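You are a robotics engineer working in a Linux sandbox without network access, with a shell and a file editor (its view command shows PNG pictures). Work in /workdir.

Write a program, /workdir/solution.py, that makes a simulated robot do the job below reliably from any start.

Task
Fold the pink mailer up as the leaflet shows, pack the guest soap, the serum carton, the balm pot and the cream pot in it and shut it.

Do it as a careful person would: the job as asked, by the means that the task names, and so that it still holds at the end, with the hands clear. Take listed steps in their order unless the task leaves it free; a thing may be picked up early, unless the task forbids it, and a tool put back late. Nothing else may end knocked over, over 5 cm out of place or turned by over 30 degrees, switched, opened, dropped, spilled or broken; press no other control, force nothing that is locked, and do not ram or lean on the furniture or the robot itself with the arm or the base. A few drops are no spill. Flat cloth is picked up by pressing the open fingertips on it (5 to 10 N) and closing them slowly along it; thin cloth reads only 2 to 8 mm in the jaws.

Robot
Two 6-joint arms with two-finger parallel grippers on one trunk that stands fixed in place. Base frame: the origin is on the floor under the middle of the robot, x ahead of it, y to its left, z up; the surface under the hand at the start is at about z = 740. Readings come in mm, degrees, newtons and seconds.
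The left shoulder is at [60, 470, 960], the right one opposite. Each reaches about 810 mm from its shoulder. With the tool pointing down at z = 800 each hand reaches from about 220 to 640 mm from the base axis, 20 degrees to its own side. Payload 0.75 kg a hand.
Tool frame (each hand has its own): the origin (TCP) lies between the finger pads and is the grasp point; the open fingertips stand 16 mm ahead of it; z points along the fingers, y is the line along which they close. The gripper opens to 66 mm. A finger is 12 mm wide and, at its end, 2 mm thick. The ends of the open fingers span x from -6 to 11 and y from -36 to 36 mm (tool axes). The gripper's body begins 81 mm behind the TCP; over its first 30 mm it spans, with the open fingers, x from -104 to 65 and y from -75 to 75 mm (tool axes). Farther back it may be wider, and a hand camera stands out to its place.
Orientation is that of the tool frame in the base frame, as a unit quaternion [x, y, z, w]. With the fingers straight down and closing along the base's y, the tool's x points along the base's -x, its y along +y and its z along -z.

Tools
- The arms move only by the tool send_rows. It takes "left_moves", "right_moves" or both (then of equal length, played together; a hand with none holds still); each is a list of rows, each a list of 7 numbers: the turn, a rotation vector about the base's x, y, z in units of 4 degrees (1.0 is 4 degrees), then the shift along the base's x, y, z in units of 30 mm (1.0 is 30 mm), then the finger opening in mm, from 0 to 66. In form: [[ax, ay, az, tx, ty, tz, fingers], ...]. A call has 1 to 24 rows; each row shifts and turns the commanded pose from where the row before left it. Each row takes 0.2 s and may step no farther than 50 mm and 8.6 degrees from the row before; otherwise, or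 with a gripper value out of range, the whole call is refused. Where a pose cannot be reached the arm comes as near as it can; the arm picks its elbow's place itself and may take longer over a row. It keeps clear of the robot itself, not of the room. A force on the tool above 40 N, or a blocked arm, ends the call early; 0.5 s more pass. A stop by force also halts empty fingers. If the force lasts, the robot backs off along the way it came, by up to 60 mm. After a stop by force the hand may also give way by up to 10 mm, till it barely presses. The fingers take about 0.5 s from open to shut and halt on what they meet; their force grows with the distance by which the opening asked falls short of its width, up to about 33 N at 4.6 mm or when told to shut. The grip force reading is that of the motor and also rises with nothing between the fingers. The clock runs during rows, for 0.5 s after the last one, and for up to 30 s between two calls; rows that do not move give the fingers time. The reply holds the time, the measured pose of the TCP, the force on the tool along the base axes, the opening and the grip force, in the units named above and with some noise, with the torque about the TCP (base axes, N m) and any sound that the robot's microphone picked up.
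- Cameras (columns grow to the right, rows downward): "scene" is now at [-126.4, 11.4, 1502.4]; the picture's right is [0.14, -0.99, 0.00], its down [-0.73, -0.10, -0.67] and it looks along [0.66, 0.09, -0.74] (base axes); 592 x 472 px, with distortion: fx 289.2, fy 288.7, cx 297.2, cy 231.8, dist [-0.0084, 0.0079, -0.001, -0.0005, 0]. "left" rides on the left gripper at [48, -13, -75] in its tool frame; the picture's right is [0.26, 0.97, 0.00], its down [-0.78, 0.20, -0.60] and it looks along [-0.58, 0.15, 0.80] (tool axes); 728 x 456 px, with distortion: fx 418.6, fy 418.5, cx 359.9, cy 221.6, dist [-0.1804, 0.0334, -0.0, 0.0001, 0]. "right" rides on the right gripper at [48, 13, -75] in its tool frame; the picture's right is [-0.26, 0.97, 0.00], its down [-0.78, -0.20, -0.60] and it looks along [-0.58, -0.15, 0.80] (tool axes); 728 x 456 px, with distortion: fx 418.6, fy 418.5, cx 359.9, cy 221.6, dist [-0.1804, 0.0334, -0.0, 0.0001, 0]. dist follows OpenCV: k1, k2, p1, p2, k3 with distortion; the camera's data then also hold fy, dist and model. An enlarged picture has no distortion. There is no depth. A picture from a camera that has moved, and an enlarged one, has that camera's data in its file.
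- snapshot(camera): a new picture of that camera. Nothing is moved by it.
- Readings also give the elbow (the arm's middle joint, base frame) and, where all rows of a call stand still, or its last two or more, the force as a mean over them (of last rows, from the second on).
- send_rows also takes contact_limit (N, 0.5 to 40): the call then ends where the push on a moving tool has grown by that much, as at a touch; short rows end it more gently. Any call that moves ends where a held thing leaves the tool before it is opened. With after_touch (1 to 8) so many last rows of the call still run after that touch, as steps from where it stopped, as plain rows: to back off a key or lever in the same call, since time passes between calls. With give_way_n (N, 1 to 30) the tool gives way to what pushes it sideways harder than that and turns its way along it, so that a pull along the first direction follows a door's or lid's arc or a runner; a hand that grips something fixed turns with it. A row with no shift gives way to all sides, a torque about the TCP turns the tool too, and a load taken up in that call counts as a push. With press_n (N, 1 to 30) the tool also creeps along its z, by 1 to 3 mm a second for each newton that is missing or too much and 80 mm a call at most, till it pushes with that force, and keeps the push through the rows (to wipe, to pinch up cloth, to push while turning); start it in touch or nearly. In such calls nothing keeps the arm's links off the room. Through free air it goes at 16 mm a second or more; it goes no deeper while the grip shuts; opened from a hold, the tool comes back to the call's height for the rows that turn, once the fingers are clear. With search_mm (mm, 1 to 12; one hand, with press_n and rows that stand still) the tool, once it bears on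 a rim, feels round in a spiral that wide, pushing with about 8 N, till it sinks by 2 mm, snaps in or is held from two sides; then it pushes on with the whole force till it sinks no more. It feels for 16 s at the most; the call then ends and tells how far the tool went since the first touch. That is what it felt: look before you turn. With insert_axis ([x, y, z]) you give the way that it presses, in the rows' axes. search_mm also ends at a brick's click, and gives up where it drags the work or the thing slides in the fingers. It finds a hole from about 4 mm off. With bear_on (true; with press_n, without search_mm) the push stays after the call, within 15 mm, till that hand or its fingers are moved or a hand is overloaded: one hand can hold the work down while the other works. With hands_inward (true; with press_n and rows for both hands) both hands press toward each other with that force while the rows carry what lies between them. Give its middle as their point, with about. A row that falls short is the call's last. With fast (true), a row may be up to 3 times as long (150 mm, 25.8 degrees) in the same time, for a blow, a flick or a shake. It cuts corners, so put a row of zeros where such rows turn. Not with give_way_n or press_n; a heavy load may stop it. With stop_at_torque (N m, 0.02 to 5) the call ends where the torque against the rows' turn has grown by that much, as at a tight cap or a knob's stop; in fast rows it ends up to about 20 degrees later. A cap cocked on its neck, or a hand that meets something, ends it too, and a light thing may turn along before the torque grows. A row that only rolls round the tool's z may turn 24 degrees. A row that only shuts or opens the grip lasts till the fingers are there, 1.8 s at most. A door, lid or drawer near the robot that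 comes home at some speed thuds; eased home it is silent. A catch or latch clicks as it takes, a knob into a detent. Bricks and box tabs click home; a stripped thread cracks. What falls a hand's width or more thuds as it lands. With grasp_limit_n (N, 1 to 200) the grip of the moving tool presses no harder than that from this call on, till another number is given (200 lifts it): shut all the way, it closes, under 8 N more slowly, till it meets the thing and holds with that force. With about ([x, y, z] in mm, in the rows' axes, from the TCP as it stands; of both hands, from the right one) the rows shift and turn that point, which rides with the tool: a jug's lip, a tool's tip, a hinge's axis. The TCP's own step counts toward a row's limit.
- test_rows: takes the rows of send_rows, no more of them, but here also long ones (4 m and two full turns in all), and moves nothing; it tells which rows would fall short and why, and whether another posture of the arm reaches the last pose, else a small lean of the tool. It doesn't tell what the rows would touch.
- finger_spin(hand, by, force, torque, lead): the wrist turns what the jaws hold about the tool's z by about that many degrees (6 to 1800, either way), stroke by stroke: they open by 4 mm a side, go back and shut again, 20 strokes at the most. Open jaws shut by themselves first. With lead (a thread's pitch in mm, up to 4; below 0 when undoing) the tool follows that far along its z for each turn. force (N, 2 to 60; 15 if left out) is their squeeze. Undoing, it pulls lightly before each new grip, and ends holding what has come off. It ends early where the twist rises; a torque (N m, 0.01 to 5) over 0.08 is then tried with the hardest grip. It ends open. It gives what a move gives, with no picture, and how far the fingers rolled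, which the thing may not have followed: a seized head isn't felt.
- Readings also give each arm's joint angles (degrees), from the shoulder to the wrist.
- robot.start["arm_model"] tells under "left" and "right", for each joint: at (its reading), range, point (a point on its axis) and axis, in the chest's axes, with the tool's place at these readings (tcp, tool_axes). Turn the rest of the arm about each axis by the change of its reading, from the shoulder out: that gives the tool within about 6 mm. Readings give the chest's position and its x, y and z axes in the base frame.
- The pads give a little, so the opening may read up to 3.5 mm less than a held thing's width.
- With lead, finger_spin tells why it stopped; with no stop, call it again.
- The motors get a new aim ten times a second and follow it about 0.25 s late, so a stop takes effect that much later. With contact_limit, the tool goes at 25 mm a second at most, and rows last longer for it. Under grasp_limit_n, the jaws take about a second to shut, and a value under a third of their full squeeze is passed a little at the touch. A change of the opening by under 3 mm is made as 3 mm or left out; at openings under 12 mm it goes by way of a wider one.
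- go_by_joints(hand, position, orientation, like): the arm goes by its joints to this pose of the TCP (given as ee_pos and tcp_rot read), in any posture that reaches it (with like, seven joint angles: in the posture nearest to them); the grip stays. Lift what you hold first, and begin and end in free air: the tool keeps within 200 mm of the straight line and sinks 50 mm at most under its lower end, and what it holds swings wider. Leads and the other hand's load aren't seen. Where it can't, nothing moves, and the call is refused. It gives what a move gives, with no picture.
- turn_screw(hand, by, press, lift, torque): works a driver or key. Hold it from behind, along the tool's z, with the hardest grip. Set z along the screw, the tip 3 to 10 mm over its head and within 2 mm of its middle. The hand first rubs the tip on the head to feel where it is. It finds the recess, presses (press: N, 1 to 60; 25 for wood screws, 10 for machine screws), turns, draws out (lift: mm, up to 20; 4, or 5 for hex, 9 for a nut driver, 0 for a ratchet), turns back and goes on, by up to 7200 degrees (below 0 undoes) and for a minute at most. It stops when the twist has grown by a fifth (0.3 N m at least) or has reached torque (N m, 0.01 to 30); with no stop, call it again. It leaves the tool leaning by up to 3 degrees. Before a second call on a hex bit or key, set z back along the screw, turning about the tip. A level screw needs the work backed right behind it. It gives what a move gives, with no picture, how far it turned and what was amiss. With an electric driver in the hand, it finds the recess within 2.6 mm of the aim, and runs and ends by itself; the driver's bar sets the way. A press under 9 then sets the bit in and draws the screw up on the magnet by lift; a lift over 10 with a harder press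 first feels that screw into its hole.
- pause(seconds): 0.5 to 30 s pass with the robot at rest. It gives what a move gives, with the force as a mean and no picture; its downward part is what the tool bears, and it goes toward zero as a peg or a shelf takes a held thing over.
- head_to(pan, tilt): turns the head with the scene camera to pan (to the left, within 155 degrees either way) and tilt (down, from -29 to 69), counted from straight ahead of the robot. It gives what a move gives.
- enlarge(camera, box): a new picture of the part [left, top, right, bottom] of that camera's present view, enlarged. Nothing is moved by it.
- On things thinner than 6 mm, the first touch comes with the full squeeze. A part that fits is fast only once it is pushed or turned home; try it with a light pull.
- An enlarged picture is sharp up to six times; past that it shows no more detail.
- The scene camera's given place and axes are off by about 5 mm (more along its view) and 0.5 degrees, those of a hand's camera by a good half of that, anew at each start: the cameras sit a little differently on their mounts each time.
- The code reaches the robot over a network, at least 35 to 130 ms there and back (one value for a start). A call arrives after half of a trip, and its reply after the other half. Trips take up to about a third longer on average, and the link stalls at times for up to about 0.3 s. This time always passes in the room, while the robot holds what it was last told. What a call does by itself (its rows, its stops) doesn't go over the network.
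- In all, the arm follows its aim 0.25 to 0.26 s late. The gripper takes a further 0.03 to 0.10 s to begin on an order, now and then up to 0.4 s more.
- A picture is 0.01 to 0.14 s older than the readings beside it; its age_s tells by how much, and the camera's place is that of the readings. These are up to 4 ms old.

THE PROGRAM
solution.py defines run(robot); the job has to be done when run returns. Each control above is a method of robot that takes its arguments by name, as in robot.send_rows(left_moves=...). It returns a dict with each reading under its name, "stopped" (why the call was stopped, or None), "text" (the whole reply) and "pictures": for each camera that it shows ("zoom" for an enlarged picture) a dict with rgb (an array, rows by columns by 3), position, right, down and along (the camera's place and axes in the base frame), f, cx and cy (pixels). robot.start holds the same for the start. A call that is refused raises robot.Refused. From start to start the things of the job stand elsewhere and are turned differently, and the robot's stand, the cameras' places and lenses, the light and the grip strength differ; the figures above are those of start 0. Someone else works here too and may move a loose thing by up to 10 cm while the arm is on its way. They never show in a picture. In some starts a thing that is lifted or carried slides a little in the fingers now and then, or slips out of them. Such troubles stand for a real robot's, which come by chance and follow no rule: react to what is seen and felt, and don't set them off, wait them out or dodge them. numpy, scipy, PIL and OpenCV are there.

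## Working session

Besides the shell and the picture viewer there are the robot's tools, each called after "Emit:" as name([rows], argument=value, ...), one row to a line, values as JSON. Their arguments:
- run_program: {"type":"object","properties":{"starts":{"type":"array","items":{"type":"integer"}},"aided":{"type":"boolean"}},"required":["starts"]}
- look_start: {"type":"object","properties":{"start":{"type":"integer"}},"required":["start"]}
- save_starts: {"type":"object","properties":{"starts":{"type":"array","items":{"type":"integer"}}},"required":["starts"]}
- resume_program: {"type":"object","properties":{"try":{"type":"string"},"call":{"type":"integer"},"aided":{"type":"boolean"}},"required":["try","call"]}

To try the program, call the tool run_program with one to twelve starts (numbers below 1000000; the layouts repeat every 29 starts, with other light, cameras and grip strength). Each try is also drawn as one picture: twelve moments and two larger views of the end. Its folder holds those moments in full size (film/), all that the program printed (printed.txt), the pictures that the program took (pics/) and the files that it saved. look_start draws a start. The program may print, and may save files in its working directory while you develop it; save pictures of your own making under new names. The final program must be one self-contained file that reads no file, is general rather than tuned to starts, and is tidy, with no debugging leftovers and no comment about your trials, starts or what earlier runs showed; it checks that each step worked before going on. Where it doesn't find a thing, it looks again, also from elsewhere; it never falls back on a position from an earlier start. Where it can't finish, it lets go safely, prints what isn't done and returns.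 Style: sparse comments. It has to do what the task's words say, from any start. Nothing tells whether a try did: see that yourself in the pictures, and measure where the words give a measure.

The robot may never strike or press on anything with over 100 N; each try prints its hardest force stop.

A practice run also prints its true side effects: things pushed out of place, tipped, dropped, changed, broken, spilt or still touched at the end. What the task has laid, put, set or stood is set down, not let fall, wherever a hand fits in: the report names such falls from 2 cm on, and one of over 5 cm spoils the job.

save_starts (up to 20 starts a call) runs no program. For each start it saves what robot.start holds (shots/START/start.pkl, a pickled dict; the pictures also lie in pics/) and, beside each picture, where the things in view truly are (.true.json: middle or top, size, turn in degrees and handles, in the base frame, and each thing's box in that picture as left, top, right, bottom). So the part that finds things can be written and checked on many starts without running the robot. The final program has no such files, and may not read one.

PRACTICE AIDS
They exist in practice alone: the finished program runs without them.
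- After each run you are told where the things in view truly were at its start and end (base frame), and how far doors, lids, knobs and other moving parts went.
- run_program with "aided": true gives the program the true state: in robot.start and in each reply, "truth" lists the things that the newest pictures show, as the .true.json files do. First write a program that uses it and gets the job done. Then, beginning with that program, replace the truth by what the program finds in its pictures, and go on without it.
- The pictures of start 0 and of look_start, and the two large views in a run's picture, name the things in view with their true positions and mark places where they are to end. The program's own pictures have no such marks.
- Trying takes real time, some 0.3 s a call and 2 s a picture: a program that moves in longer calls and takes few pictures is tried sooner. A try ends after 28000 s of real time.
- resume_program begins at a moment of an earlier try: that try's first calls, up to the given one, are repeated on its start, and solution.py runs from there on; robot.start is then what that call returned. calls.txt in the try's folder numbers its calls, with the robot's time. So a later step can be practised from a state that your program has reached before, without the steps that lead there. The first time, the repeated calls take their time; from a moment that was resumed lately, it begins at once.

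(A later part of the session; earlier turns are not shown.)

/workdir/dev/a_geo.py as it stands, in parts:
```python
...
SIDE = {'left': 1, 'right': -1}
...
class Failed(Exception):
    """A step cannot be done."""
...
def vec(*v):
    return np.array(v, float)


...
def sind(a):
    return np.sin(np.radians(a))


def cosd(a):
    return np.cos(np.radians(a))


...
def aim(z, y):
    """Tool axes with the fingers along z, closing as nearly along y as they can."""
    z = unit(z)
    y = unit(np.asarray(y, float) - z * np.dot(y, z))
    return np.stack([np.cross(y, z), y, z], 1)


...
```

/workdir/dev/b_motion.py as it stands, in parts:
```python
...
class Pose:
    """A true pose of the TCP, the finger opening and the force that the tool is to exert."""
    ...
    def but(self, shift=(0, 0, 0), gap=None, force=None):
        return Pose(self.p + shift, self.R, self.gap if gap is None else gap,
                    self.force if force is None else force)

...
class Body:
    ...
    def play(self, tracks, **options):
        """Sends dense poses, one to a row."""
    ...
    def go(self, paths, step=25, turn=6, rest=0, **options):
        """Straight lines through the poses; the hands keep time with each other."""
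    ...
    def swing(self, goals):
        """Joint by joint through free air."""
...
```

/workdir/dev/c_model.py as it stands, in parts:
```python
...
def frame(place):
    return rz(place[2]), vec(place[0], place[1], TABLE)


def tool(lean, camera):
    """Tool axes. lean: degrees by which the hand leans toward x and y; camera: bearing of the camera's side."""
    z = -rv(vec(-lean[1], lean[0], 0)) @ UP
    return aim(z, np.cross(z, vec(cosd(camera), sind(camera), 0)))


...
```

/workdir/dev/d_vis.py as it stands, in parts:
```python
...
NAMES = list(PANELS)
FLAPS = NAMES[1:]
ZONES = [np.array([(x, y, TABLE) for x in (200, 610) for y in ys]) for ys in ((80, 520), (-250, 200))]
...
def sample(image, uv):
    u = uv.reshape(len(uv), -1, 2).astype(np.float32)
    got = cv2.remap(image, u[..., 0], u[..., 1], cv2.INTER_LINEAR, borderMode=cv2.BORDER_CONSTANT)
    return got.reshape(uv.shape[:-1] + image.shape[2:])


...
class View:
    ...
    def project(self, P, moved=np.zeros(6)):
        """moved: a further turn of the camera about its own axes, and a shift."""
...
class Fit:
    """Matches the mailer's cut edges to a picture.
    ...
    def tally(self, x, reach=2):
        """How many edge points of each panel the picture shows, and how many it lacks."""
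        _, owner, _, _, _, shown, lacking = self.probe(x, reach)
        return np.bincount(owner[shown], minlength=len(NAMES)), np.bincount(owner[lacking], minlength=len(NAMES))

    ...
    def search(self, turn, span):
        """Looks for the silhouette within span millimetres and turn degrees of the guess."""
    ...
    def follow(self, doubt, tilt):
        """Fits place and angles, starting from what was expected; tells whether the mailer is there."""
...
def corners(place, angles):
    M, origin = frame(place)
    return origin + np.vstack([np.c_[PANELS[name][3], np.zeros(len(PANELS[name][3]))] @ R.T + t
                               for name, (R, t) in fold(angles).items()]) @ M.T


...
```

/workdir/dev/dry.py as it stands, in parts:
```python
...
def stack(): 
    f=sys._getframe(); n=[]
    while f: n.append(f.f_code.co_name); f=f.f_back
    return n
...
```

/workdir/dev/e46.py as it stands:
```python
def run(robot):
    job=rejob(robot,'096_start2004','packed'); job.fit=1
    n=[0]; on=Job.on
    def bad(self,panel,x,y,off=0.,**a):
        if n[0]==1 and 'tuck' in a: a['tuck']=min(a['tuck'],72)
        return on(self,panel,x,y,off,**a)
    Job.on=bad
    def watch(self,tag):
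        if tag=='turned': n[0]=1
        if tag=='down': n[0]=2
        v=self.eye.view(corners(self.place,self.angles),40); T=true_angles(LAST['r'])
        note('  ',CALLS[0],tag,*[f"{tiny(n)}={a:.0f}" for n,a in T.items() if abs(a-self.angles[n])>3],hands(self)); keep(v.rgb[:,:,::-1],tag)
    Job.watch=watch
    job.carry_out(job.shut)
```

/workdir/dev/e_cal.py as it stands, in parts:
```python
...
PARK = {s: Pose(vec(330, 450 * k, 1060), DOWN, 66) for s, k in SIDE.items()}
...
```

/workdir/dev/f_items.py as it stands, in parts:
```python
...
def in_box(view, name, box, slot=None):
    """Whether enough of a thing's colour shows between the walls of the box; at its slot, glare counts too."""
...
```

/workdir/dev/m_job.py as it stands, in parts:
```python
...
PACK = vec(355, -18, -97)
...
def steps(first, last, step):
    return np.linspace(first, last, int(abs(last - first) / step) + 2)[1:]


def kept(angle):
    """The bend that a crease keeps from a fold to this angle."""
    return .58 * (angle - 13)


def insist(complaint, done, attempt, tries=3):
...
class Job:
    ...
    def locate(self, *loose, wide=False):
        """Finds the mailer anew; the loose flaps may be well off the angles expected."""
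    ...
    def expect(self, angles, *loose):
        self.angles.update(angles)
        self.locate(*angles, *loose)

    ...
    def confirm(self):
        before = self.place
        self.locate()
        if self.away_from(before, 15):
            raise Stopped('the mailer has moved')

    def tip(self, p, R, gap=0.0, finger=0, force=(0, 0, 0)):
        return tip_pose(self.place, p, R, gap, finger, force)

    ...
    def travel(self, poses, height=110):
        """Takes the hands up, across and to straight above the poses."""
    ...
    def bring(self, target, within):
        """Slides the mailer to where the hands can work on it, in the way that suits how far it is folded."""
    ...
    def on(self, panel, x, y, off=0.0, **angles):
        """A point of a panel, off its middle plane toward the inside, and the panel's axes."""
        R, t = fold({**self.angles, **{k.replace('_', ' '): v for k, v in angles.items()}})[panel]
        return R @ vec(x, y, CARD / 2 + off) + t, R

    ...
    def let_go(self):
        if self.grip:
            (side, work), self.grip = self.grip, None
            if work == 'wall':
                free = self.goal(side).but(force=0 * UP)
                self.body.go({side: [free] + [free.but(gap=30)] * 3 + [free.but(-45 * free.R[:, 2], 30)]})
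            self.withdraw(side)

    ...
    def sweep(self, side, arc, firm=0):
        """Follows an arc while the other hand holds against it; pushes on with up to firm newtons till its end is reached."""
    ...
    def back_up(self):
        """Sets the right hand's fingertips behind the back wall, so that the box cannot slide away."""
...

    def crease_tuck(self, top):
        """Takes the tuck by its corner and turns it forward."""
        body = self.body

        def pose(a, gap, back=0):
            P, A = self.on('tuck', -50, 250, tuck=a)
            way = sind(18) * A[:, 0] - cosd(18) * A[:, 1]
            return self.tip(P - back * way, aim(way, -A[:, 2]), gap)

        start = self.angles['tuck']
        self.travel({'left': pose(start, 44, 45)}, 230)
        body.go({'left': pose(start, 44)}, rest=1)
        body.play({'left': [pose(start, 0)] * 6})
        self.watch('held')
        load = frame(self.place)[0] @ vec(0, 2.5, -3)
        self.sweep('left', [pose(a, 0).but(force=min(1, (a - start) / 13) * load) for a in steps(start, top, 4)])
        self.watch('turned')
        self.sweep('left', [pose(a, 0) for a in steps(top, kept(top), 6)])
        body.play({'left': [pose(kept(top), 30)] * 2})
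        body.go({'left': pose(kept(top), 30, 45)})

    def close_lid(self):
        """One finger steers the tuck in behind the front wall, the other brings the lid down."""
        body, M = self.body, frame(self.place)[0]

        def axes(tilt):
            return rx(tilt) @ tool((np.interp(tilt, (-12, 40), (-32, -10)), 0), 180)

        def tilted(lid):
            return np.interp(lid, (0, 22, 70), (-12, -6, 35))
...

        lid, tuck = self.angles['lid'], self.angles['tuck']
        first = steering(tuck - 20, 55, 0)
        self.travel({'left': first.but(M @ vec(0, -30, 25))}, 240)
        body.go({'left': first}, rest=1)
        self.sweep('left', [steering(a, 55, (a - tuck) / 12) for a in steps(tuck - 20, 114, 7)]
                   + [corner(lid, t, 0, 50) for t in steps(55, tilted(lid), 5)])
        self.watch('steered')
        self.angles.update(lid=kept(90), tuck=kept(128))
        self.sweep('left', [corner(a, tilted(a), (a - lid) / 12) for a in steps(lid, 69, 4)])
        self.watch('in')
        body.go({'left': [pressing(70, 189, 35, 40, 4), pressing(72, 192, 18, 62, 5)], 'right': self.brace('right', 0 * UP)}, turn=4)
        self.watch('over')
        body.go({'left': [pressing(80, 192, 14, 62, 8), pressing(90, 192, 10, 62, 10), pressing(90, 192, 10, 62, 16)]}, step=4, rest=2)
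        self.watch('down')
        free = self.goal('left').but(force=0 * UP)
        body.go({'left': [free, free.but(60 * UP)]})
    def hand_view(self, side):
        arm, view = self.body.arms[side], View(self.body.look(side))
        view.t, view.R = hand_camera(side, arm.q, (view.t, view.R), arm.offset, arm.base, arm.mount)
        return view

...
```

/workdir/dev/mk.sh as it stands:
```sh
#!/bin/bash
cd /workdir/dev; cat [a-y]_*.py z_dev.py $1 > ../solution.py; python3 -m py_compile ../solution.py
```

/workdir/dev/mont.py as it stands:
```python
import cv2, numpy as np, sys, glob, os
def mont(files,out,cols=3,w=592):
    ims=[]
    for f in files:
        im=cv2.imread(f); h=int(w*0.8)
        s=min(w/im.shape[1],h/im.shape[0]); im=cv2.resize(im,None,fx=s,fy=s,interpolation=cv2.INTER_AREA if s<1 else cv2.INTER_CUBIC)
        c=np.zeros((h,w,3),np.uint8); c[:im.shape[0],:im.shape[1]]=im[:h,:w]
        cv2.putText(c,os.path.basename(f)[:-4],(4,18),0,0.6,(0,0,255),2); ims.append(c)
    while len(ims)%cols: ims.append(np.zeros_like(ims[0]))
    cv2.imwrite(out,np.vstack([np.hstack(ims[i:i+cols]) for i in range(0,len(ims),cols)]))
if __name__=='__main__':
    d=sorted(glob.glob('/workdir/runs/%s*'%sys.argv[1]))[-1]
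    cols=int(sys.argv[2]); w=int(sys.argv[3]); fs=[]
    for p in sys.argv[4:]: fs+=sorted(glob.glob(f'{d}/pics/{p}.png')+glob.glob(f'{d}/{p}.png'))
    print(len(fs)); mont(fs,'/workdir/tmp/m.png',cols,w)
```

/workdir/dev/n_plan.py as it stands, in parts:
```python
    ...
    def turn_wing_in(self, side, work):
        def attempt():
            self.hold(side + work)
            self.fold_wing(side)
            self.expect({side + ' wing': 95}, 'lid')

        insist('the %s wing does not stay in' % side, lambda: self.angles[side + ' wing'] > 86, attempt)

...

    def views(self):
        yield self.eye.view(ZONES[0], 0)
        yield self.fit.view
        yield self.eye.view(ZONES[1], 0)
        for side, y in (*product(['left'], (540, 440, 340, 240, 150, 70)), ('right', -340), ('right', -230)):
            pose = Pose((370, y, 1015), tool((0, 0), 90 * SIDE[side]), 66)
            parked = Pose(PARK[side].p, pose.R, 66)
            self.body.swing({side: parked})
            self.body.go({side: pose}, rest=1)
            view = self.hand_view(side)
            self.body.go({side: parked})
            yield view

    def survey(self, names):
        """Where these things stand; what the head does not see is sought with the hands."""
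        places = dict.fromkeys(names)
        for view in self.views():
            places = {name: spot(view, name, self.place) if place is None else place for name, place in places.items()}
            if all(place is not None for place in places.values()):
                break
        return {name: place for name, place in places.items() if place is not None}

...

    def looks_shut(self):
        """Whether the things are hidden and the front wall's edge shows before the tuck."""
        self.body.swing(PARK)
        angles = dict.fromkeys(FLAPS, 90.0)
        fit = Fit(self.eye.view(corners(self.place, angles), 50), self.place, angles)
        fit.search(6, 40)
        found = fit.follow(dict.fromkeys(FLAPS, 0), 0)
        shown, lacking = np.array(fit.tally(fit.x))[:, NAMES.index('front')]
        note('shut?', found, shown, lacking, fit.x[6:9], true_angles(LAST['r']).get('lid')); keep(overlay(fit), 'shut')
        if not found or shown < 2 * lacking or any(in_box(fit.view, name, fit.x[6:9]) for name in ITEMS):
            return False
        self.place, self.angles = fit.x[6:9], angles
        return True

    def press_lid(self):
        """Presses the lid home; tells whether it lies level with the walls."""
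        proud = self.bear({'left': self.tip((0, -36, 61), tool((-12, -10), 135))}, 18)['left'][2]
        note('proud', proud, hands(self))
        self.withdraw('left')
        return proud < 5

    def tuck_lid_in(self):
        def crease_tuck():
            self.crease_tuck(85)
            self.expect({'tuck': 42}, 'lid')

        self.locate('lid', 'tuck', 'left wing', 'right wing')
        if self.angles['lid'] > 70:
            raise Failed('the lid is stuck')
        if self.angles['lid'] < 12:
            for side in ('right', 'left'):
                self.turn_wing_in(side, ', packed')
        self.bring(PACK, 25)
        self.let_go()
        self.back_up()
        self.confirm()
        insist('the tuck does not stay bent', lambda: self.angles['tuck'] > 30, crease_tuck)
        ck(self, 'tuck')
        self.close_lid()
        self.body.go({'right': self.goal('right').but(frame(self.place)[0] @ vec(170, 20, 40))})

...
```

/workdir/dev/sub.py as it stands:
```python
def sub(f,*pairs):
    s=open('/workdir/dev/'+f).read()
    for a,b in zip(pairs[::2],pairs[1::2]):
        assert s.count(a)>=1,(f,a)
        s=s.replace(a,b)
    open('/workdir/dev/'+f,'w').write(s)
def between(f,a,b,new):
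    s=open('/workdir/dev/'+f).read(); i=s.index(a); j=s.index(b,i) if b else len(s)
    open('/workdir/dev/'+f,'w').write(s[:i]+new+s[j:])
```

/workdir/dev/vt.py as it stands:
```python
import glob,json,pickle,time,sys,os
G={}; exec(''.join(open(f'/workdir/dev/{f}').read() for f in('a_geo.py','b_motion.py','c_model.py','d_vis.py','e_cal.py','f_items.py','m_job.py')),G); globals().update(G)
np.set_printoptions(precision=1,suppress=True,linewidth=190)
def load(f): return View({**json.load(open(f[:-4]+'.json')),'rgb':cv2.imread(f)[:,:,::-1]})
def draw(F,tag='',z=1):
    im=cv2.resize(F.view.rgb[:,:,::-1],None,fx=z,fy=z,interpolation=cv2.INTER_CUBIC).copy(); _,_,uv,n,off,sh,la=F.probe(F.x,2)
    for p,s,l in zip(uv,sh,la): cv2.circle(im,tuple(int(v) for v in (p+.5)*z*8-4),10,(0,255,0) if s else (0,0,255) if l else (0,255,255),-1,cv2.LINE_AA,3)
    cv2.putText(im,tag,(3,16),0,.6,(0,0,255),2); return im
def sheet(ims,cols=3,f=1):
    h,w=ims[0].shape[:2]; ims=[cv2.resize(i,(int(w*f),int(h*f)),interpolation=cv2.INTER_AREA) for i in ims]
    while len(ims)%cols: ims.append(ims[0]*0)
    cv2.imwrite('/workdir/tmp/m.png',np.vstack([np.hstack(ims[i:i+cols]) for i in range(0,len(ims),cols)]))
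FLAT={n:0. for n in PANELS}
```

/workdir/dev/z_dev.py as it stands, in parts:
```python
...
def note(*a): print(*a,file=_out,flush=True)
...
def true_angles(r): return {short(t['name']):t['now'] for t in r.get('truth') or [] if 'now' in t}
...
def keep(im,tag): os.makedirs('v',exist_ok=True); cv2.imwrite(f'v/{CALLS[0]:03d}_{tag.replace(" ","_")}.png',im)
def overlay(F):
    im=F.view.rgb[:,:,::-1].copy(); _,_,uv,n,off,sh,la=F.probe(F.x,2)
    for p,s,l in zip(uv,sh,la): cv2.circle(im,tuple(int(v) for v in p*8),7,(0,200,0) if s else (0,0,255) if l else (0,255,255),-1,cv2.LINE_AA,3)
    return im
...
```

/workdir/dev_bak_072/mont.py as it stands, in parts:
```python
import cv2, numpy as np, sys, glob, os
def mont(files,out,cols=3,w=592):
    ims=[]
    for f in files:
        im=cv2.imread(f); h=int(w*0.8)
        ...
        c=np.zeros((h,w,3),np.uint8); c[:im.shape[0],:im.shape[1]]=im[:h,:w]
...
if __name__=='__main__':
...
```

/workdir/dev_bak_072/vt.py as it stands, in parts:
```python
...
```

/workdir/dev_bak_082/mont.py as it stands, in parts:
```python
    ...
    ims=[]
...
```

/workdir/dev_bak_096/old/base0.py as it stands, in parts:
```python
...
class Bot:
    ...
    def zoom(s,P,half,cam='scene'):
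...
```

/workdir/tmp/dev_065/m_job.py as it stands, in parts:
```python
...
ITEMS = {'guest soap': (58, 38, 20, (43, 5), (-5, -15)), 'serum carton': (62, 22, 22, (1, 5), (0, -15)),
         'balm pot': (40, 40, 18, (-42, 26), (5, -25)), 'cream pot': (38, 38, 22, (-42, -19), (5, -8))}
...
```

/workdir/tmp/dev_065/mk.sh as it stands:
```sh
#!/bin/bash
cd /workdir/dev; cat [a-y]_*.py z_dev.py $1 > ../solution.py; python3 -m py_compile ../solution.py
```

Emit:
resume_program(try="096_start2004", call=463, aided=true)

```text
start 2004: the program ran to its end; ended at 1071 s after 89 calls; force stops 0; side effects: none; picture: runs/101_start2004/film.png
truly, at the start (base frame, mm): pink mailer middle [360.0, -47.0, 741.0], turned -75.0 degrees; guest soap middle [314.0, 436.0, 758.0], turned -95.0 degrees; pink mailer inside top [364.0, -46.0, 743.0], turned -75.0 degrees; serum carton middle [396.0, 335.0, 759.0], turned -104.0 degrees; balm pot middle [301.0, 344.0, 757.0], turned -89.0 degrees; cream pot middle [409.0, 424.0, 759.0], turned -111.0 degrees; pink mailer left front ear middle [249.0, 42.0, 741.0], turned to -0.0 degrees (shut 90.0, open 0.0); pink mailer front wall middle [278.0, -69.0, 741.0], turned to 0.0 degrees (shut 90.0, open 0.0); pink mailer left outer wall middle [328.0, 71.0, 741.0], turned to -0.0 degrees (shut 90.0, open 0.0); pink mailer left wall top middle [319.0, 102.0, 741.0], turned to 0.0 degrees (shut 90.0, open 0.0); pink mailer left inner wall middle [311.0, 133.0, 741.0], turned to 0.0 degrees (shut 90.0, open 0.0); pink mailer left back ear middle [411.0, 86.0, 741.0], turned to 0.0 degrees (shut 90.0, open 0.0); sample board middle [354.0, 384.0, 744.0], turned -99.0 degrees; pink mailer back wall middle [443.0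, -24.0, 741.0], turned to -0.0 degrees (shut 90.0, open 0.0); pink mailer right front ear middle [309.0, -180.0, 741.0], turned to -0.0 degrees (shut 90.0, open 0.0); pink mailer right outer wall middle [393.0, -165.0, 741.0], turned to -0.0 degrees (shut 90.0, open 0.0)
truly, at the end (base frame, mm): pink mailer middle [302.0, -41.0, 741.0], turned -98.0 degrees; guest soap middle [287.0, -88.0, 753.0], turned -8.0 degrees; serum carton middle [304.0, 20.0, 754.0], turned 175.0 degrees; cream pot middle [277.0, -31.0, 754.0], turned -154.0 degrees; orange cloth middle [394.0, -524.0, 765.0], its own corners [[480.0, -498.0, 745.0], [462.0, -568.0, 745.0], [428.0, -565.0, 750.0], [333.0, -440.0, 745.0]], 26% lying open; sample board middle [354.0, 384.0, 744.0], turned -99.0 degrees; cloth tray middle [410.0, -525.0, 752.0], turned -90.0 degrees; pink mailer right lid wing middle [288.0, -120.0, 814.0], turned to 94.4 degrees (shut 90.0, open 0.0); pink mailer right wall top middle [290.0, -130.0, 800.0], turned to 81.0 degrees (shut 90.0, open 0.0); pink mailer right outer wall middle [289.0, -134.0, 771.0], turned to 89.6 degrees (shut 90.0, open 0.0); pink mailer right inner wall middle [290.0, -127.0, 772.0], turned to 98.2 degrees (shut 90.0, open 0.0); pink mailer right front ear middle [259.0, -126.0, 769.0], turned to 89.5 degrees (shut 90.0, open 0.0)
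truly, parts that move: pink mailer left front ear turns from 90 (shut) to 0 (open) degrees: -0 at the start, -0 to -0 on the way, -0 at the end; pink mailer front wall turns from 90 (shut) to 0 (open) degrees: 0 at the start, 0 to 90.7 on the way, 90.7 at the end; pink mailer left outer wall turns from 90 (shut) to 0 (open) degrees: -0 at the start, -0 to 90.4 on the way, 89.5 at the end; pink mailer left wall top turns from 90 (shut) to 0 (open) degrees: 0 at the start, 0 to 86.8 on the way, 86.8 at the end; pink mailer left inner wall turns from 90 (shut) to 0 (open) degrees: 0 at the start, 0 to 92.5 on the way, 92.5 at the end; pink mailer left back ear turns from 90 (shut) to 0 (open) degrees: 0 at the start, 0 to 0 on the way, 0 at the end; pink mailer back wall turns from 90 (shut) to 0 (open) degrees: -0 at the start, -0 to 91.3 on the way, 91.3 at the end; pink mailer right front ear turns from 90 (shut) to 0 (open) degrees: -0 at the start, -0 to 89.5 on the way, 89.5 at the end
```

```bash
cd /workdir/dev; cat ../runs/101_start2004/out.txt | cut -c1-200
```

```text
shut? True 44 0 [357.2 -17.8 -98.1] None
466 tuck_lid_in [357 -18 -98] e[-5.2 -1.5  0. ] 199-0 lid=-1 tuck=4~3 Lwing=95 Rtop=90/81 Rwing=95/95 
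473 confirm [356 -18 -98] e[-5.6 -1.5 -0.1] 198-1 Rtop=90/81 Rinner=90/98 r:m[ 1  1 -1]F[-2  3 -2]g0
   477 held Rinner=98 Rtop=81 r:m[ 1  1 -1]F[-1  3 -2]g0
   479 turned tuck=81 Rinner=98 Rtop=81 Ltop=87 l:m[-1 -1  0]F[ 0 -1  3]g2 r:m[ 1 -3 -3]F[0 3 0]g0
483 expect [ 361  -15 -100] e[-5.2 -1.9 -0. ] 192-0 lid=-0/1 tuck=44/39 Rtop=90/81 Rinner=90/98 r:m[1 1 0]F[ 1  1 -2]g0
== tuck call 483 t 930.1
   489 steered tuck=59 lid=8 Rinner=98 Rtop=81 l:m[ 0 -3 -1]F[-1 -1  4]g50 r:m[1 6 2]F[ 0  1 -2]g0
   491 in tuck=49 lid=78 Rinner=98 Rtop=81 Ltop=87 l:m[-3 -1 -5]F[ 1 -1  3]g40 r:m[ 1 -3 -3]F[0 0 1]g0
   493 over tuck=42 lid=80 Rinner=98 Rtop=81 Ltop=87 l:m[-5 -5 -9]F[0 1 0]g62 r:m[ 3  4 -3]F[ 0 -1  0]g0
   495 down tuck=20 lid=88 Rinner=98 Rtop=81 Ltop=87 l:m[-4 -2  3]F[-4 -3 19]g61 r:m[ 4  5 -2]F[ 1 -1  0]g0
shut? True 31 0 [ 365.9  -22.3 -106.8] None
501 tuck_lid_in [ 364  -22 -106] e[-5.5 -1.3 -0.3] 190-6 lid=54 tuck=66~10 Lwing=80 Rtop=90/81 Rinner=90/98 Rwing=85/95 
514 slide [357 -17 -98] e[-5.4 -2.1 -0.4] 176-3 tuck=66/36 Lwing=80/95 Rtop=90/81 Rinner=90/98 Rwing=85/94 
523 confirm [357 -16 -98] e[-5.5 -1.1 -0.3] 150-4 Lwing=81/95 Rtop=90/81 Rinner=90/98 Rwing=85/94 r:m[-1 -1  0]F[-3  3 -2]g0
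== tuck call 523 t 1014.5
   528 steered lid=66 tuck=40 Lwing=94 Ltop=87 Rwing=94 Rinner=98 Rtop=81 l:m[-10  18   3]F[-2 -1  1]g50 r:m[-1 -5 -3]F[ 1 -1  1]g0
   530 in lid=86 tuck=40 Ltop=87 Lwing=94 Rwing=94 Rinner=98 l:m[-7  9  0]F[1 1 3]g38 r:m[-2 -5 -3]F[ 0 -1  0]g0
   532 over lid=87 tuck=33 Ltop=87 Lwing=94 Rwing=94 Rtop=81 l:m[-2 -1 -1]F[1 2 3]g61 r:m[-2  0  2]F[-1  0 -2]g0
   534 down lid=88 Ltop=87 Lwing=94 tuck=18 Rwing=94 Rtop=81 l:m[-3  5 14]F[-5 -1 26]g61 r:m[-2  0  2]F[-1  1 -3]g0
shut? True 28 0 [ 311.2  -19.7 -104.6] None
proud 1.0924541885085546 l:m[1 1 0]F[ 3  2 16]g0
shut? True 29 0 [297.4 -41.7 -97.9] None
== shut call 552 t 1070.6
```

```bash
cd /workdir/dev; ls ../runs/101_start2004/v/*.png; python3 mont.py 101 3 430 'v/495*' 'v/500*' 'v/501*' 'v/528*' 'v/539*' 'v/552*'
```

```text
../runs/101_start2004/v/465_shut.png
../runs/101_start2004/v/466_tuck_lid_in.png
../runs/101_start2004/v/473_confirm.png
../runs/101_start2004/v/477_held.png
../runs/101_start2004/v/479_turned.png
../runs/101_start2004/v/483_expect.png
../runs/101_start2004/v/489_steered.png
../runs/101_start2004/v/491_in.png
../runs/101_start2004/v/493_over.png
../runs/101_start2004/v/495_down.png
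../runs/101_start2004/v/500_shut.png
../runs/101_start2004/v/501_tuck_lid_in.png
../runs/101_start2004/v/514_slide.png
../runs/101_start2004/v/523_confirm.png
../runs/101_start2004/v/528_steered.png
../runs/101_start2004/v/530_in.png
../runs/101_start2004/v/532_over.png
../runs/101_start2004/v/534_down.png
../runs/101_start2004/v/539_shut.png
../runs/101_start2004/v/552_shut.png
6
```

View /workdir/tmp/m.png

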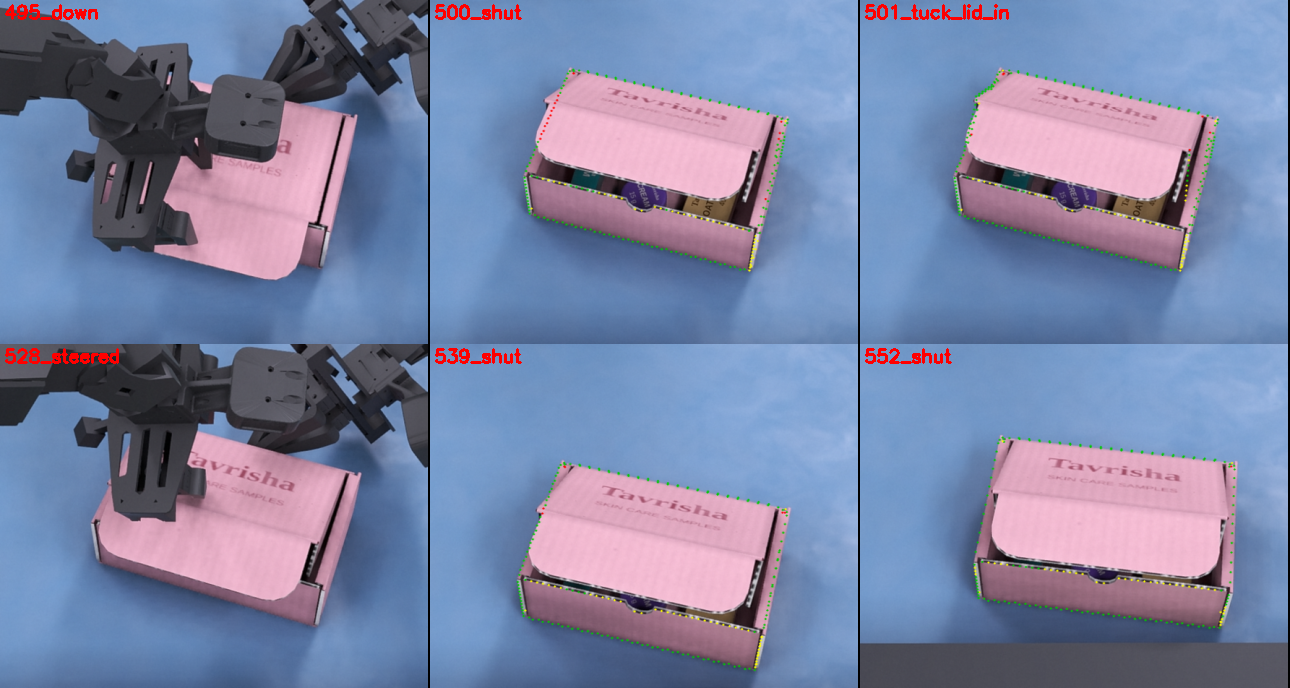

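```bash
cd /workdir/dev; ls ../runs/101_start2004/pics | tail -8; ls ../runs/096_start2001/pics | tail -4; ls ../runs/096_start2001/pics | wc -l; ls ../runs/*/ck_shut.pkl | wc -l
cat > v30.py <<'E'
from vt import *
import re
ims=[]
for ck in sorted(glob.glob('/workdir/runs/*/ck_shut.pkl')):
    d=os.path.dirname(ck); D=pickle.load(open(ck,'rb'))
    f=sorted(glob.glob(d+'/pics/*zoom.png'),key=lambda s:int(os.path.basename(s).split('_')[0]))[-1]
    v=load(f); v.R,v.t,v.cast=D['whole']['R'],D['whole']['t'],D['whole']['cast']
    M,O=frame(D['job']['place'])
    g=np.stack(np.meshgrid(np.arange(-76.,77),np.arange(-47.,-10),60.),-1)
    t=sample(v.tone,v.project(O+g@M.T))
    print(d[-13:],os.path.basename(f),'%.3f %.3f %.2f'%((t<.3).mean(),(t<.5).mean(),np.median(t)))
E
python3 v30.py
```

```text
591_zoom.json
591_zoom.png
593_zoom.json
593_zoom.png
599_zoom.json
599_zoom.png
612_zoom.json
612_zoom.png
563_zoom.json
563_zoom.png
574_zoom.json
574_zoom.png
164
37Traceback (most recent call last):
  File "/workdir/dev/v30.py", line 6, in <module>
    f=sorted(glob.glob(d+'/pics/*zoom.png'),key=lambda s:int(os.path.basename(s).split('_')[0]))[-1]
      ~~~~~~~~~~~~~~~~~~~~~~~~~~~~~~~~~~~~~~~~~~~~~~~~~~~~~~~~~~~~~~~~~~~~~~~~~~~~~~~~~~~~~~~~~~^^^^
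IndexError: list index out of range
```

```bash
cd /workdir/dev; sed -i "s|    f=sorted|    if not glob.glob(d+'/pics/*zoom.png'): continue\n    f=sorted|" v30.py; python3 v30.py; df -h /workdir | tail -1; du -sh /workdir/runs
```

```text
s/072_start26 625_zoom.png 0.000 0.000 1.03
s/075_start20 578_zoom.png 0.000 0.000 1.00
s/080_start20 694_zoom.png 0.000 0.000 1.01
s/081_start11 575_zoom.png 0.000 0.000 1.01
s/081_start12 573_zoom.png 0.000 0.000 1.01
s/081_start14 628_zoom.png 0.000 0.000 1.01
s/081_start15 577_zoom.png 0.000 0.000 1.01
s/081_start16 569_zoom.png 0.000 0.000 1.02
s/081_start17 607_zoom.png 0.000 0.000 1.01
s/081_start18 565_zoom.png 0.000 0.000 1.02
ns/081_start5 555_zoom.png 0.000 0.000 1.01
ns/081_start9 547_zoom.png 0.000 0.000 1.01
087_start1002 580_zoom.png 0.000 0.000 1.02
087_start1009 577_zoom.png 0.000 0.000 1.01
087_start1014 645_zoom.png 0.000 0.000 1.00
087_start1023 624_zoom.png 0.000 0.000 1.01
087_start1034 554_zoom.png 0.000 0.000 1.01
087_start1036 576_zoom.png 0.000 0.000 1.03
087_start1039 565_zoom.png 0.000 0.000 1.05
087_start1040 548_zoom.png 0.000 0.000 1.01
087_start1066 595_zoom.png 0.000 0.000 1.02
087_start1071 545_zoom.png 0.000 0.000 1.02
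096_start2000 566_zoom.png 0.000 0.000 1.01
096_start2001 574_zoom.png 0.000 0.000 1.03
096_start2002 574_zoom.png 0.000 0.000 1.01
096_start2003 585_zoom.png 0.000 0.000 1.01
096_start2004 560_zoom.png 0.000 0.000 1.01
096_start2005 568_zoom.png 0.000 0.000 1.01
096_start2006 545_zoom.png 0.000 0.000 1.02
096_start2007 563_zoom.png 0.000 0.000 1.01
096_start2008 562_zoom.png 0.000 0.000 1.00
096_start2009 570_zoom.png 0.000 0.000 1.01
096_start2010 552_zoom.png 0.000 0.000 1.01
096_start2011 569_zoom.png 0.000 0.000 1.01
100_start2004 600_zoom.png 0.000 0.000 1.01
101_start2004 612_zoom.png 0.003 0.003 0.98
/dev/vda        252G  6.7G   75G   9% /
4.7G	/workdir/runs
```

```bash
cd /workdir/dev; python3 - <<'E'
from sub import *
sub('m_job.py',"self.angles.update(lid=kept(90), tuck=kept(128))","self.angles.update(lid=48.0, tuck=40.0)  # should the tuck miss")
between('n_plan.py',"    def views(self):","    def survey(self",'''    def look_across(self, side, x, y):
        """A hand's view from above x, y toward the other side."""
        pose = Pose((x, y, 1015), tool((0, 0), 90 * SIDE[side]), 66)
        parked = Pose(PARK[side].p, pose.R, 66)
        self.body.swing({side: parked})
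        self.body.go({side: pose}, rest=1)
        view = self.hand_view(side)
        self.body.go({side: parked})
        return view

    def views(self):
        yield self.eye.view(ZONES[0], 0)
        yield self.fit.view
        yield self.eye.view(ZONES[1], 0)
        for side, y in (*product(['left'], (540, 440, 340, 240, 150, 70)), ('right', -340), ('right', -230)):
            yield self.look_across(side, 370, y)

''')
between('n_plan.py',"    def looks_shut(self):","    def press_lid(self",'''    def looks_shut(self):
        """Whether the things are hidden, the front wall's edge shows before the tuck and nothing stands out."""
        self.body.swing(PARK)
        angles, sure = dict.fromkeys(FLAPS, 90.0), dict.fromkeys(FLAPS, 0)
        fit = Fit(self.eye.view(corners(self.place, angles), 50), self.place, angles)
        fit.search(6, 40)
        found, place = fit.follow(sure, 0), fit.x[6:9]
        shown, lacking = np.array(fit.tally(fit.x))[:, NAMES.index('front')]
        note('shut?', found, shown, lacking, fit.x[6:9], true_angles(LAST['r']).get('lid')); keep(overlay(fit), 'shut')
        if not found or shown < 2 * lacking or any(in_box(fit.view, name, place) for name in ITEMS):
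            return False
        fit = Fit(self.look_across('right', np.clip(place[0] - 50, 280, 400), place[1] - 215), place, angles)
        found = fit.follow(sure, 0)
        shown, lacking = np.sum(fit.tally(fit.x, 4), 1)
        note('side?', found, shown, lacking, fit.x[6:9]); keep(overlay(fit), 'side')
        if not found or lacking > .15 * shown:
            return False
        self.place, self.angles = place, angles
        return True

''')
E
./mk.sh e46.py
```

```text
(no output)
```

Emit:
resume_program(try="096_start2004", call=463, aided=true)

```text
start 2004: the program crashed; ended at 1145 s after 125 calls; force stops 0; side effects: none; picture: runs/102_start2004/film.png
truly, at the start (base frame, mm): pink mailer middle [360.0, -47.0, 741.0], turned -75.0 degrees; guest soap middle [314.0, 436.0, 758.0], turned -95.0 degrees; pink mailer inside top [364.0, -46.0, 743.0], turned -75.0 degrees; serum carton middle [396.0, 335.0, 759.0], turned -104.0 degrees; balm pot middle [301.0, 344.0, 757.0], turned -89.0 degrees; cream pot middle [409.0, 424.0, 759.0], turned -111.0 degrees; pink mailer left front ear middle [249.0, 42.0, 741.0], turned to -0.0 degrees (shut 90.0, open 0.0); pink mailer front wall middle [278.0, -69.0, 741.0], turned to 0.0 degrees (shut 90.0, open 0.0); pink mailer left outer wall middle [328.0, 71.0, 741.0], turned to -0.0 degrees (shut 90.0, open 0.0); pink mailer left wall top middle [319.0, 102.0, 741.0], turned to 0.0 degrees (shut 90.0, open 0.0); pink mailer left inner wall middle [311.0, 133.0, 741.0], turned to 0.0 degrees (shut 90.0, open 0.0); pink mailer left back ear middle [411.0, 86.0, 741.0], turned to 0.0 degrees (shut 90.0, open 0.0); sample board middle [354.0, 384.0, 744.0], turned -99.0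 degrees; pink mailer back wall middle [443.0, -24.0, 741.0], turned to -0.0 degrees (shut 90.0, open 0.0); pink mailer right front ear middle [309.0, -180.0, 741.0], turned to -0.0 degrees (shut 90.0, open 0.0); pink mailer right outer wall middle [393.0, -165.0, 741.0], turned to -0.0 degrees (shut 90.0, open 0.0)
truly, at the end (base frame, mm): pink mailer middle [321.0, -27.0, 741.0], turned -99.0 degrees; guest soap middle [314.0, -76.0, 753.0], turned -4.0 degrees; serum carton middle [328.0, 34.0, 754.0], turned 172.0 degrees; cream pot middle [299.0, -25.0, 754.0], turned -153.0 degrees; orange cloth middle [394.0, -524.0, 765.0], its own corners [[480.0, -498.0, 745.0], [462.0, -568.0, 745.0], [428.0, -565.0, 750.0], [333.0, -440.0, 745.0]], 26% lying open; sample board middle [354.0, 384.0, 744.0], turned -99.0 degrees; cloth tray middle [410.0, -525.0, 752.0], turned -90.0 degrees; pink mailer right lid wing middle [306.0, -106.0, 814.0], turned to 94.4 degrees (shut 90.0, open 0.0); pink mailer right wall top middle [307.0, -116.0, 800.0], turned to 81.3 degrees (shut 90.0, open 0.0); pink mailer right outer wall middle [307.0, -120.0, 771.0], turned to 89.6 degrees (shut 90.0, open 0.0); pink mailer right inner wall middle [308.0, -112.0, 772.0], turned to 97.9 degrees (shut 90.0, open 0.0); mailer leaflet middle [695.0, 308.0, 873.0], turned -86.0 degrees
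truly, parts that move: pink mailer left front ear turns from 90 (shut) to 0 (open) degrees: -0 at the start, -0 to -0 on the way, -0 at the end; pink mailer front wall turns from 90 (shut) to 0 (open) degrees: 0 at the start, 0 to 90.8 on the way, 90.7 at the end; pink mailer left outer wall turns from 90 (shut) to 0 (open) degrees: -0 at the start, -0 to 89.5 on the way, 89.5 at the end; pink mailer left wall top turns from 90 (shut) to 0 (open) degrees: 0 at the start, 0 to 86.9 on the way, 86.9 at the end; pink mailer left inner wall turns from 90 (shut) to 0 (open) degrees: 0 at the start, 0 to 92.5 on the way, 92.3 at the end; pink mailer left back ear turns from 90 (shut) to 0 (open) degrees: 0 at the start, 0 to 0 on the way, 0 at the end; pink mailer back wall turns from 90 (shut) to 0 (open) degrees: -0 at the start, -0 to 91.3 on the way, 91.2 at the end; pink mailer right front ear turns from 90 (shut) to 0 (open) degrees: -0 at the start, -0 to 89.5 on the way, 89.5 at the end
Traceback (most recent call last):
  File "solution.py", line 1975, in run
    job.carry_out(job.shut)
    ~~~~~~~~~~~~~^^^^^^^^^^
  File "solution.py", line 1613, in carry_out
    return stage()
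  File "solution.py", line 1862, in shut
    self.tuck_lid_in()
    ~~~~~~~~~~~~~~~~^^
  File "solution.py", line 1846, in tuck_lid_in
    raise Failed('the lid is stuck')
<run_path>.Failed: the lid is stuck
```

```bash
cd /workdir/dev; cat ../runs/102_start2004/out.txt | sed -E 's/ (Rtop|Ltop|Rinner)=[0-9/]+//g' | cut -c1-160; ls ../runs/102_start2004/v/*side*
```

```text
shut? True 44 0 [357.2 -17.8 -98.1] None
466 tuck_lid_in [357 -18 -98] e[-5.2 -1.5  0. ] 199-0 lid=-1 tuck=4~3 Lwing=95 Rwing=95/95 
473 confirm [356 -18 -98] e[-5.5 -1.5 -0.1] 197-1 r:m[0 2 0]F[-2  3 -2]g0
   477 held r:m[0 2 0]F[-2  3 -2]g0
   479 turned tuck=81 l:m[-2  0  0]F[ 1 -1  3]g2 r:m[ 0 -2 -1]F[0 2 0]g0
483 expect [362 -16 -99] e[-5.4 -1.9 -0. ] 190-1 lid=1/1 tuck=40/38 r:m[0 2 2]F[ 0 -1 -2]g0
== tuck call 483 t 930.1
   489 steered tuck=65 lid=7 l:m[-1 -4  0]F[-3 -3  3]g50 r:m[-1  8  6]F[ 0 -1 -1]g0
   491 in tuck=54 lid=76 l:m[-3 -2 -5]F[-1 -1  3]g40 r:m[ 2  1 -3]F[0 0 1]g0
   493 over lid=79 l:m[-4 -5 -9]F[1 1 1]g62 r:m[2 8 0]F[ 2 -1  0]g0
   495 down tuck=19 lid=88 l:m[-5 -2  3]F[-4 -3 19]g62 r:m[2 8 0]F[1 0 0]g0
shut? True 35 0 [ 370.7  -19.7 -108.3] None
501 tuck_lid_in [ 370  -19 -108] e[-5.4 -1.5 -0.1] 207-5 lid=44 tuck=36 Lwing=95 Rwing=83/94 
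515 slide [355 -16 -99] e[-4.8 -1.7  0.1] 174-9 Rwing=83/94 
523 confirm [355 -16 -99] e[-5.3 -1.3  0. ] 172-11 Rwing=74/94 r:m[0 0 0]F[-1  2 -3]g0
== tuck call 523 t 1014.1
   528 steered lid=58 Rwing=94 l:m[-12  15   1]F[-3 -2  0]g50 r:m[ -4 -10  -1]F[0 0 0]g0
   530 in lid=86 Rwing=94 l:m[-6  7 -1]F[0 0 2]g38 r:m[-4 -6  0]F[ 0 -1 -1]g0
   532 over lid=87 tuck=33 Rwing=94 l:m[-1 -2 -1]F[0 1 2]g61 r:m[-1  1  3]F[ 0  1 -1]g0
   534 down lid=88 tuck=20 Rwing=94 l:m[-2  5 14]F[-5 -2 25]g61 r:m[-1  1  3]F[ 0  0 -2]g0
shut? True 29 0 [303.5 -21.2 -99.9] None
side? False 135 56 [ 303.4  -22.7 -100. ]
545 tuck_lid_in [ 302  -22 -100] e[-5.6 -1.7 -0.1] 184-11 lid=54 tuck=40~10 Lwing=96~10 Rwing=74/94~10 
559 slide [360 -19 -95] e[-6.1 -0.8 -0.1] 160-5 tuck=40/30 Rwing=74/94 
566 confirm [360 -19 -95] e[-6.2 -0.9 -0.1] 164-4 Rwing=74/94 r:m[-1  2  1]F[-1  3 -2]g0
== tuck call 566 t 1104.4
   571 steered lid=67 Rwing=94 l:m[-10  17   3]F[-2 -1  1]g50 r:m[ 0 -3 -1]F[1 0 0]g0
   573 in lid=87 Rwing=94 l:m[-7  8 -1]F[0 2 2]g38 r:m[-3 -2  0]F[ 0  0 -1]g0
   575 over lid=87 tuck=33 Rwing=94 l:m[-1  0 -1]F[0 1 3]g61 r:m[0 3 1]F[ 0  1 -2]g0
   577 down lid=88 tuck=19 Rwing=94 l:m[-1  5 14]F[-4  0 24]g61 r:m[0 3 1]F[ 0  0 -1]g0
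shut? True 29 0 [315.8 -27.8 -98.7] None
side? False 133 58 [315.9 -29.  -98.6]
588 tuck_lid_in [315 -29 -99] e[-5.8 -1.8  0.1] 173-8 lid=73 tuck=39~10 Lwing=96~10 Rwing=76/94~9 
../runs/102_start2004/v/543_side.png
../runs/102_start2004/v/586_side.png
```

```bash
cd /workdir/dev; python3 - <<'E'
from sub import *
between('m_job.py',"    def crease_tuck(self, top):","    def close_lid(self",'''    def crease_tuck(self, sprung):
        """Takes the tuck by its corner and turns it forward: from above or, on a lid half down, from its end."""
        body, start = self.body, self.angles['tuck']
        top, slant, face = (128, 95, 1) if sprung else (85, 18, -1)

        def pose(a, gap, back=0):
            P, A = self.on('tuck', -50, 250, tuck=a)
            way = sind(slant) * A[:, 0] - cosd(slant) * A[:, 1]
            return self.tip(P - back * way, aim(way, face * A[:, 2]), gap)

        self.travel({'left': pose(start, 44, 45)}, 230)
        body.go({'left': [pose(start, 44, 45), pose(start, 44)]}, rest=1)
        body.play({'left': [pose(start, 0)] * 6})
        self.watch('held')
        load = frame(self.place)[0] @ self.on('lid', 0, 0)[1] @ vec(0, -3, -2.5)
        self.sweep('left', [pose(a, 0).but(force=min(1, (a - start) / 13) * load) for a in steps(start, top, 4)])
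        self.watch('turned')
        self.sweep('left', [pose(a, 0) for a in steps(top, kept(top), 6)])
        body.play({'left': [pose(kept(top), 30)] * 2})
        body.go({'left': pose(kept(top), 30, 45)})
        self.expect({'tuck': kept(top)}, 'lid')

''')
between('n_plan.py',"    def tuck_lid_in(self):","        ck(self, 'tuck')",'''    def tuck_lid_in(self):
        self.locate('lid', 'tuck', 'left wing', 'right wing')
        sprung = self.angles['lid'] > 12
        if not sprung:
            for side in ('right', 'left'):
                self.turn_wing_in(side, ', packed')
        self.bring(PACK, 25)
        self.let_go()
        self.back_up()
        self.confirm()
        insist('the tuck does not stay bent', lambda: self.angles['tuck'] > 30 + 25 * sprung, lambda: self.crease_tuck(sprung))
''')
sub('n_plan.py',"""        sprung = self.angles['lid'] > 12
""","""        sprung = self.angles['lid'] > 12
        if self.angles['lid'] > 70:
            raise Failed('the lid is stuck')
""")
E
sed -i "s/if tag=='turned': n\[0\]=1/if tag=='turned' and not n[0]: n[0]=1/" e46.py; ./mk.sh e46.py
```

```text
(no output)
```

Emit:
resume_program(try="096_start2004", call=463, aided=true)

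```text
start 2004: the program crashed; ended at 1304 s after 208 calls; force stops 0; side effects: none; picture: runs/103_start2004/film.png
truly, at the start (base frame, mm): pink mailer middle [360.0, -47.0, 741.0], turned -75.0 degrees; guest soap middle [314.0, 436.0, 758.0], turned -95.0 degrees; pink mailer inside top [364.0, -46.0, 743.0], turned -75.0 degrees; serum carton middle [396.0, 335.0, 759.0], turned -104.0 degrees; balm pot middle [301.0, 344.0, 757.0], turned -89.0 degrees; cream pot middle [409.0, 424.0, 759.0], turned -111.0 degrees; pink mailer left front ear middle [249.0, 42.0, 741.0], turned to -0.0 degrees (shut 90.0, open 0.0); pink mailer front wall middle [278.0, -69.0, 741.0], turned to 0.0 degrees (shut 90.0, open 0.0); pink mailer left outer wall middle [328.0, 71.0, 741.0], turned to -0.0 degrees (shut 90.0, open 0.0); pink mailer left wall top middle [319.0, 102.0, 741.0], turned to 0.0 degrees (shut 90.0, open 0.0); pink mailer left inner wall middle [311.0, 133.0, 741.0], turned to 0.0 degrees (shut 90.0, open 0.0); pink mailer left back ear middle [411.0, 86.0, 741.0], turned to 0.0 degrees (shut 90.0, open 0.0); sample board middle [354.0, 384.0, 744.0], turned -99.0 degrees; pink mailer back wall middle [443.0, -24.0, 741.0], turned to -0.0 degrees (shut 90.0, open 0.0); pink mailer right front ear middle [309.0, -180.0, 741.0], turned to -0.0 degrees (shut 90.0, open 0.0); pink mailer right outer wall middle [393.0, -165.0, 741.0], turned to -0.0 degrees (shut 90.0, open 0.0)
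truly, at the end (base frame, mm): pink mailer middle [367.0, -26.0, 741.0], turned -111.0 degrees; guest soap middle [327.0, -69.0, 753.0], turned -20.0 degrees; serum carton middle [372.0, 35.0, 754.0], turned 160.0 degrees; cream pot middle [336.0, -16.0, 754.0], turned -171.0 degrees; pink mailer right wall top middle [334.0, -110.0, 800.0], turned to 81.0 degrees (shut 90.0, open 0.0); pink mailer right lid wing middle [335.0, -100.0, 815.0], turned to 94.3 degrees (shut 90.0, open 0.0); pink mailer left wall top middle [400.0, 58.0, 800.0], turned to 87.0 degrees (shut 90.0, open 0.0); pink mailer left lid wing middle [394.0, 50.0, 815.0], turned to 94.4 degrees (shut 90.0, open 0.0); pink mailer right front ear middle [305.0, -99.0, 769.0], turned to 89.5 degrees (shut 90.0, open 0.0); pink mailer right outer wall middle [333.0, -113.0, 771.0], turned to 89.6 degrees (shut 90.0, open 0.0); pink mailer left outer wall middle [401.0, 61.0, 771.0], turned to 89.5 degrees (shut 90.0, open 0.0); pink mailer right inner wall middle [335.0, -107.0, 772.0], turned to 98.2 degrees (shut 90.0, open 0.0); pink mailer left inner wall middle [399.0, 54.0, 771.0], turned to 92.3 degrees (shut 90.0, open 0.0); pink mailer tuck flap middle [312.0, -5.0, 860.0], turned to 44.0 degrees (shut 90.0, open 0.0); pink mailer lid middle [377.0, -30.0, 832.0], turned to 52.8 degrees (shut 90.0, open 0.0); pink mailer front wall middle [315.0, -6.0, 770.0], turned to 90.8 degrees (shut 90.0, open 0.0)
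truly, parts that move: pink mailer left front ear turns from 90 (shut) to 0 (open) degrees: -0 at the start, -0 to -0 on the way, -0 at the end; pink mailer front wall turns from 90 (shut) to 0 (open) degrees: 0 at the start, 0 to 91.3 on the way, 90.8 at the end; pink mailer left outer wall turns from 90 (shut) to 0 (open) degrees: -0 at the start, -0 to 90.4 on the way, 89.5 at the end; pink mailer left wall top turns from 90 (shut) to 0 (open) degrees: 0 at the start, 0 to 87 on the way, 87 at the end; pink mailer left inner wall turns from 90 (shut) to 0 (open) degrees: 0 at the start, 0 to 92.5 on the way, 92.3 at the end; pink mailer left back ear turns from 90 (shut) to 0 (open) degrees: 0 at the start, 0 to 0 on the way, 0 at the end; pink mailer back wall turns from 90 (shut) to 0 (open) degrees: -0 at the start, -0 to 91.3 on the way, 91.2 at the end; pink mailer right front ear turns from 90 (shut) to 0 (open) degrees: -0 at the start, -0 to 89.5 on the way, 89.5 at the end
Traceback (most recent call last):
  File "solution.py", line 1973, in run
    job.carry_out(job.shut)
    ~~~~~~~~~~~~~^^^^^^^^^^
  File "solution.py", line 1614, in carry_out
    return stage()
  File "solution.py", line 1860, in shut
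    self.tuck_lid_in()
    ~~~~~~~~~~~~~~~~^^
  File "solution.py", line 1848, in tuck_lid_in
    self.bring(PACK, 25)
    ~~~~~~~~~~^^^^^^^^^^
  File "solution.py", line 1051, in bring
    insist('the mailer does not slide into place', lambda: not self.away_from(target, within), attempt, 5)
    ~~~~~~^^^^^^^^^^^^^^^^^^^^^^^^^^^^^^^^^^^^^^^^^^^^^^^^^^^^^^^^^^^^^^^^^^^^^^^^^^^^^^^^^^^^^^^^^^^^^^^^
  File "solution.py", line 929, in insist
    attempt()
    ~~~~~~~^^
  File "solution.py", line 1040, in attempt
    return self.slide({s: GRIPS[OTHER[s] + ', packed'][1:] for s in SIDE}, target)
           ~~~~~~~~~~^^^^^^^^^^^^^^^^^^^^^^^^^^^^^^^^^^^^^^^^^^^^^^^^^^^^^^^^^^^^^
  File "solution.py", line 1023, in slide
    found = self.bear(stages[0], force)
  File "solution.py", line 996, in bear
    self.body.swing({s: self.overhead(p) for s, p in poses.items()})
    ~~~~~~~~~~~~~~~^^^^^^^^^^^^^^^^^^^^^^^^^^^^^^^^^^^^^^^^^^^^^^^^^
  File "solution.py", line 305, in swing
    ends = {s: (self.arms[s].target, self.arms[s].joints(g)) for s, g in goals.items()}
                                     ~~~~~~~~~~~~~~~~~~~^^^
  File "solution.py", line 201, in joints
    raise Stopped('the %s arm cannot reach %s' % (self.side, goal.p.round()))
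<run_path>.Stopped: the right arm cannot reach [ 282. -104.  862.]
```

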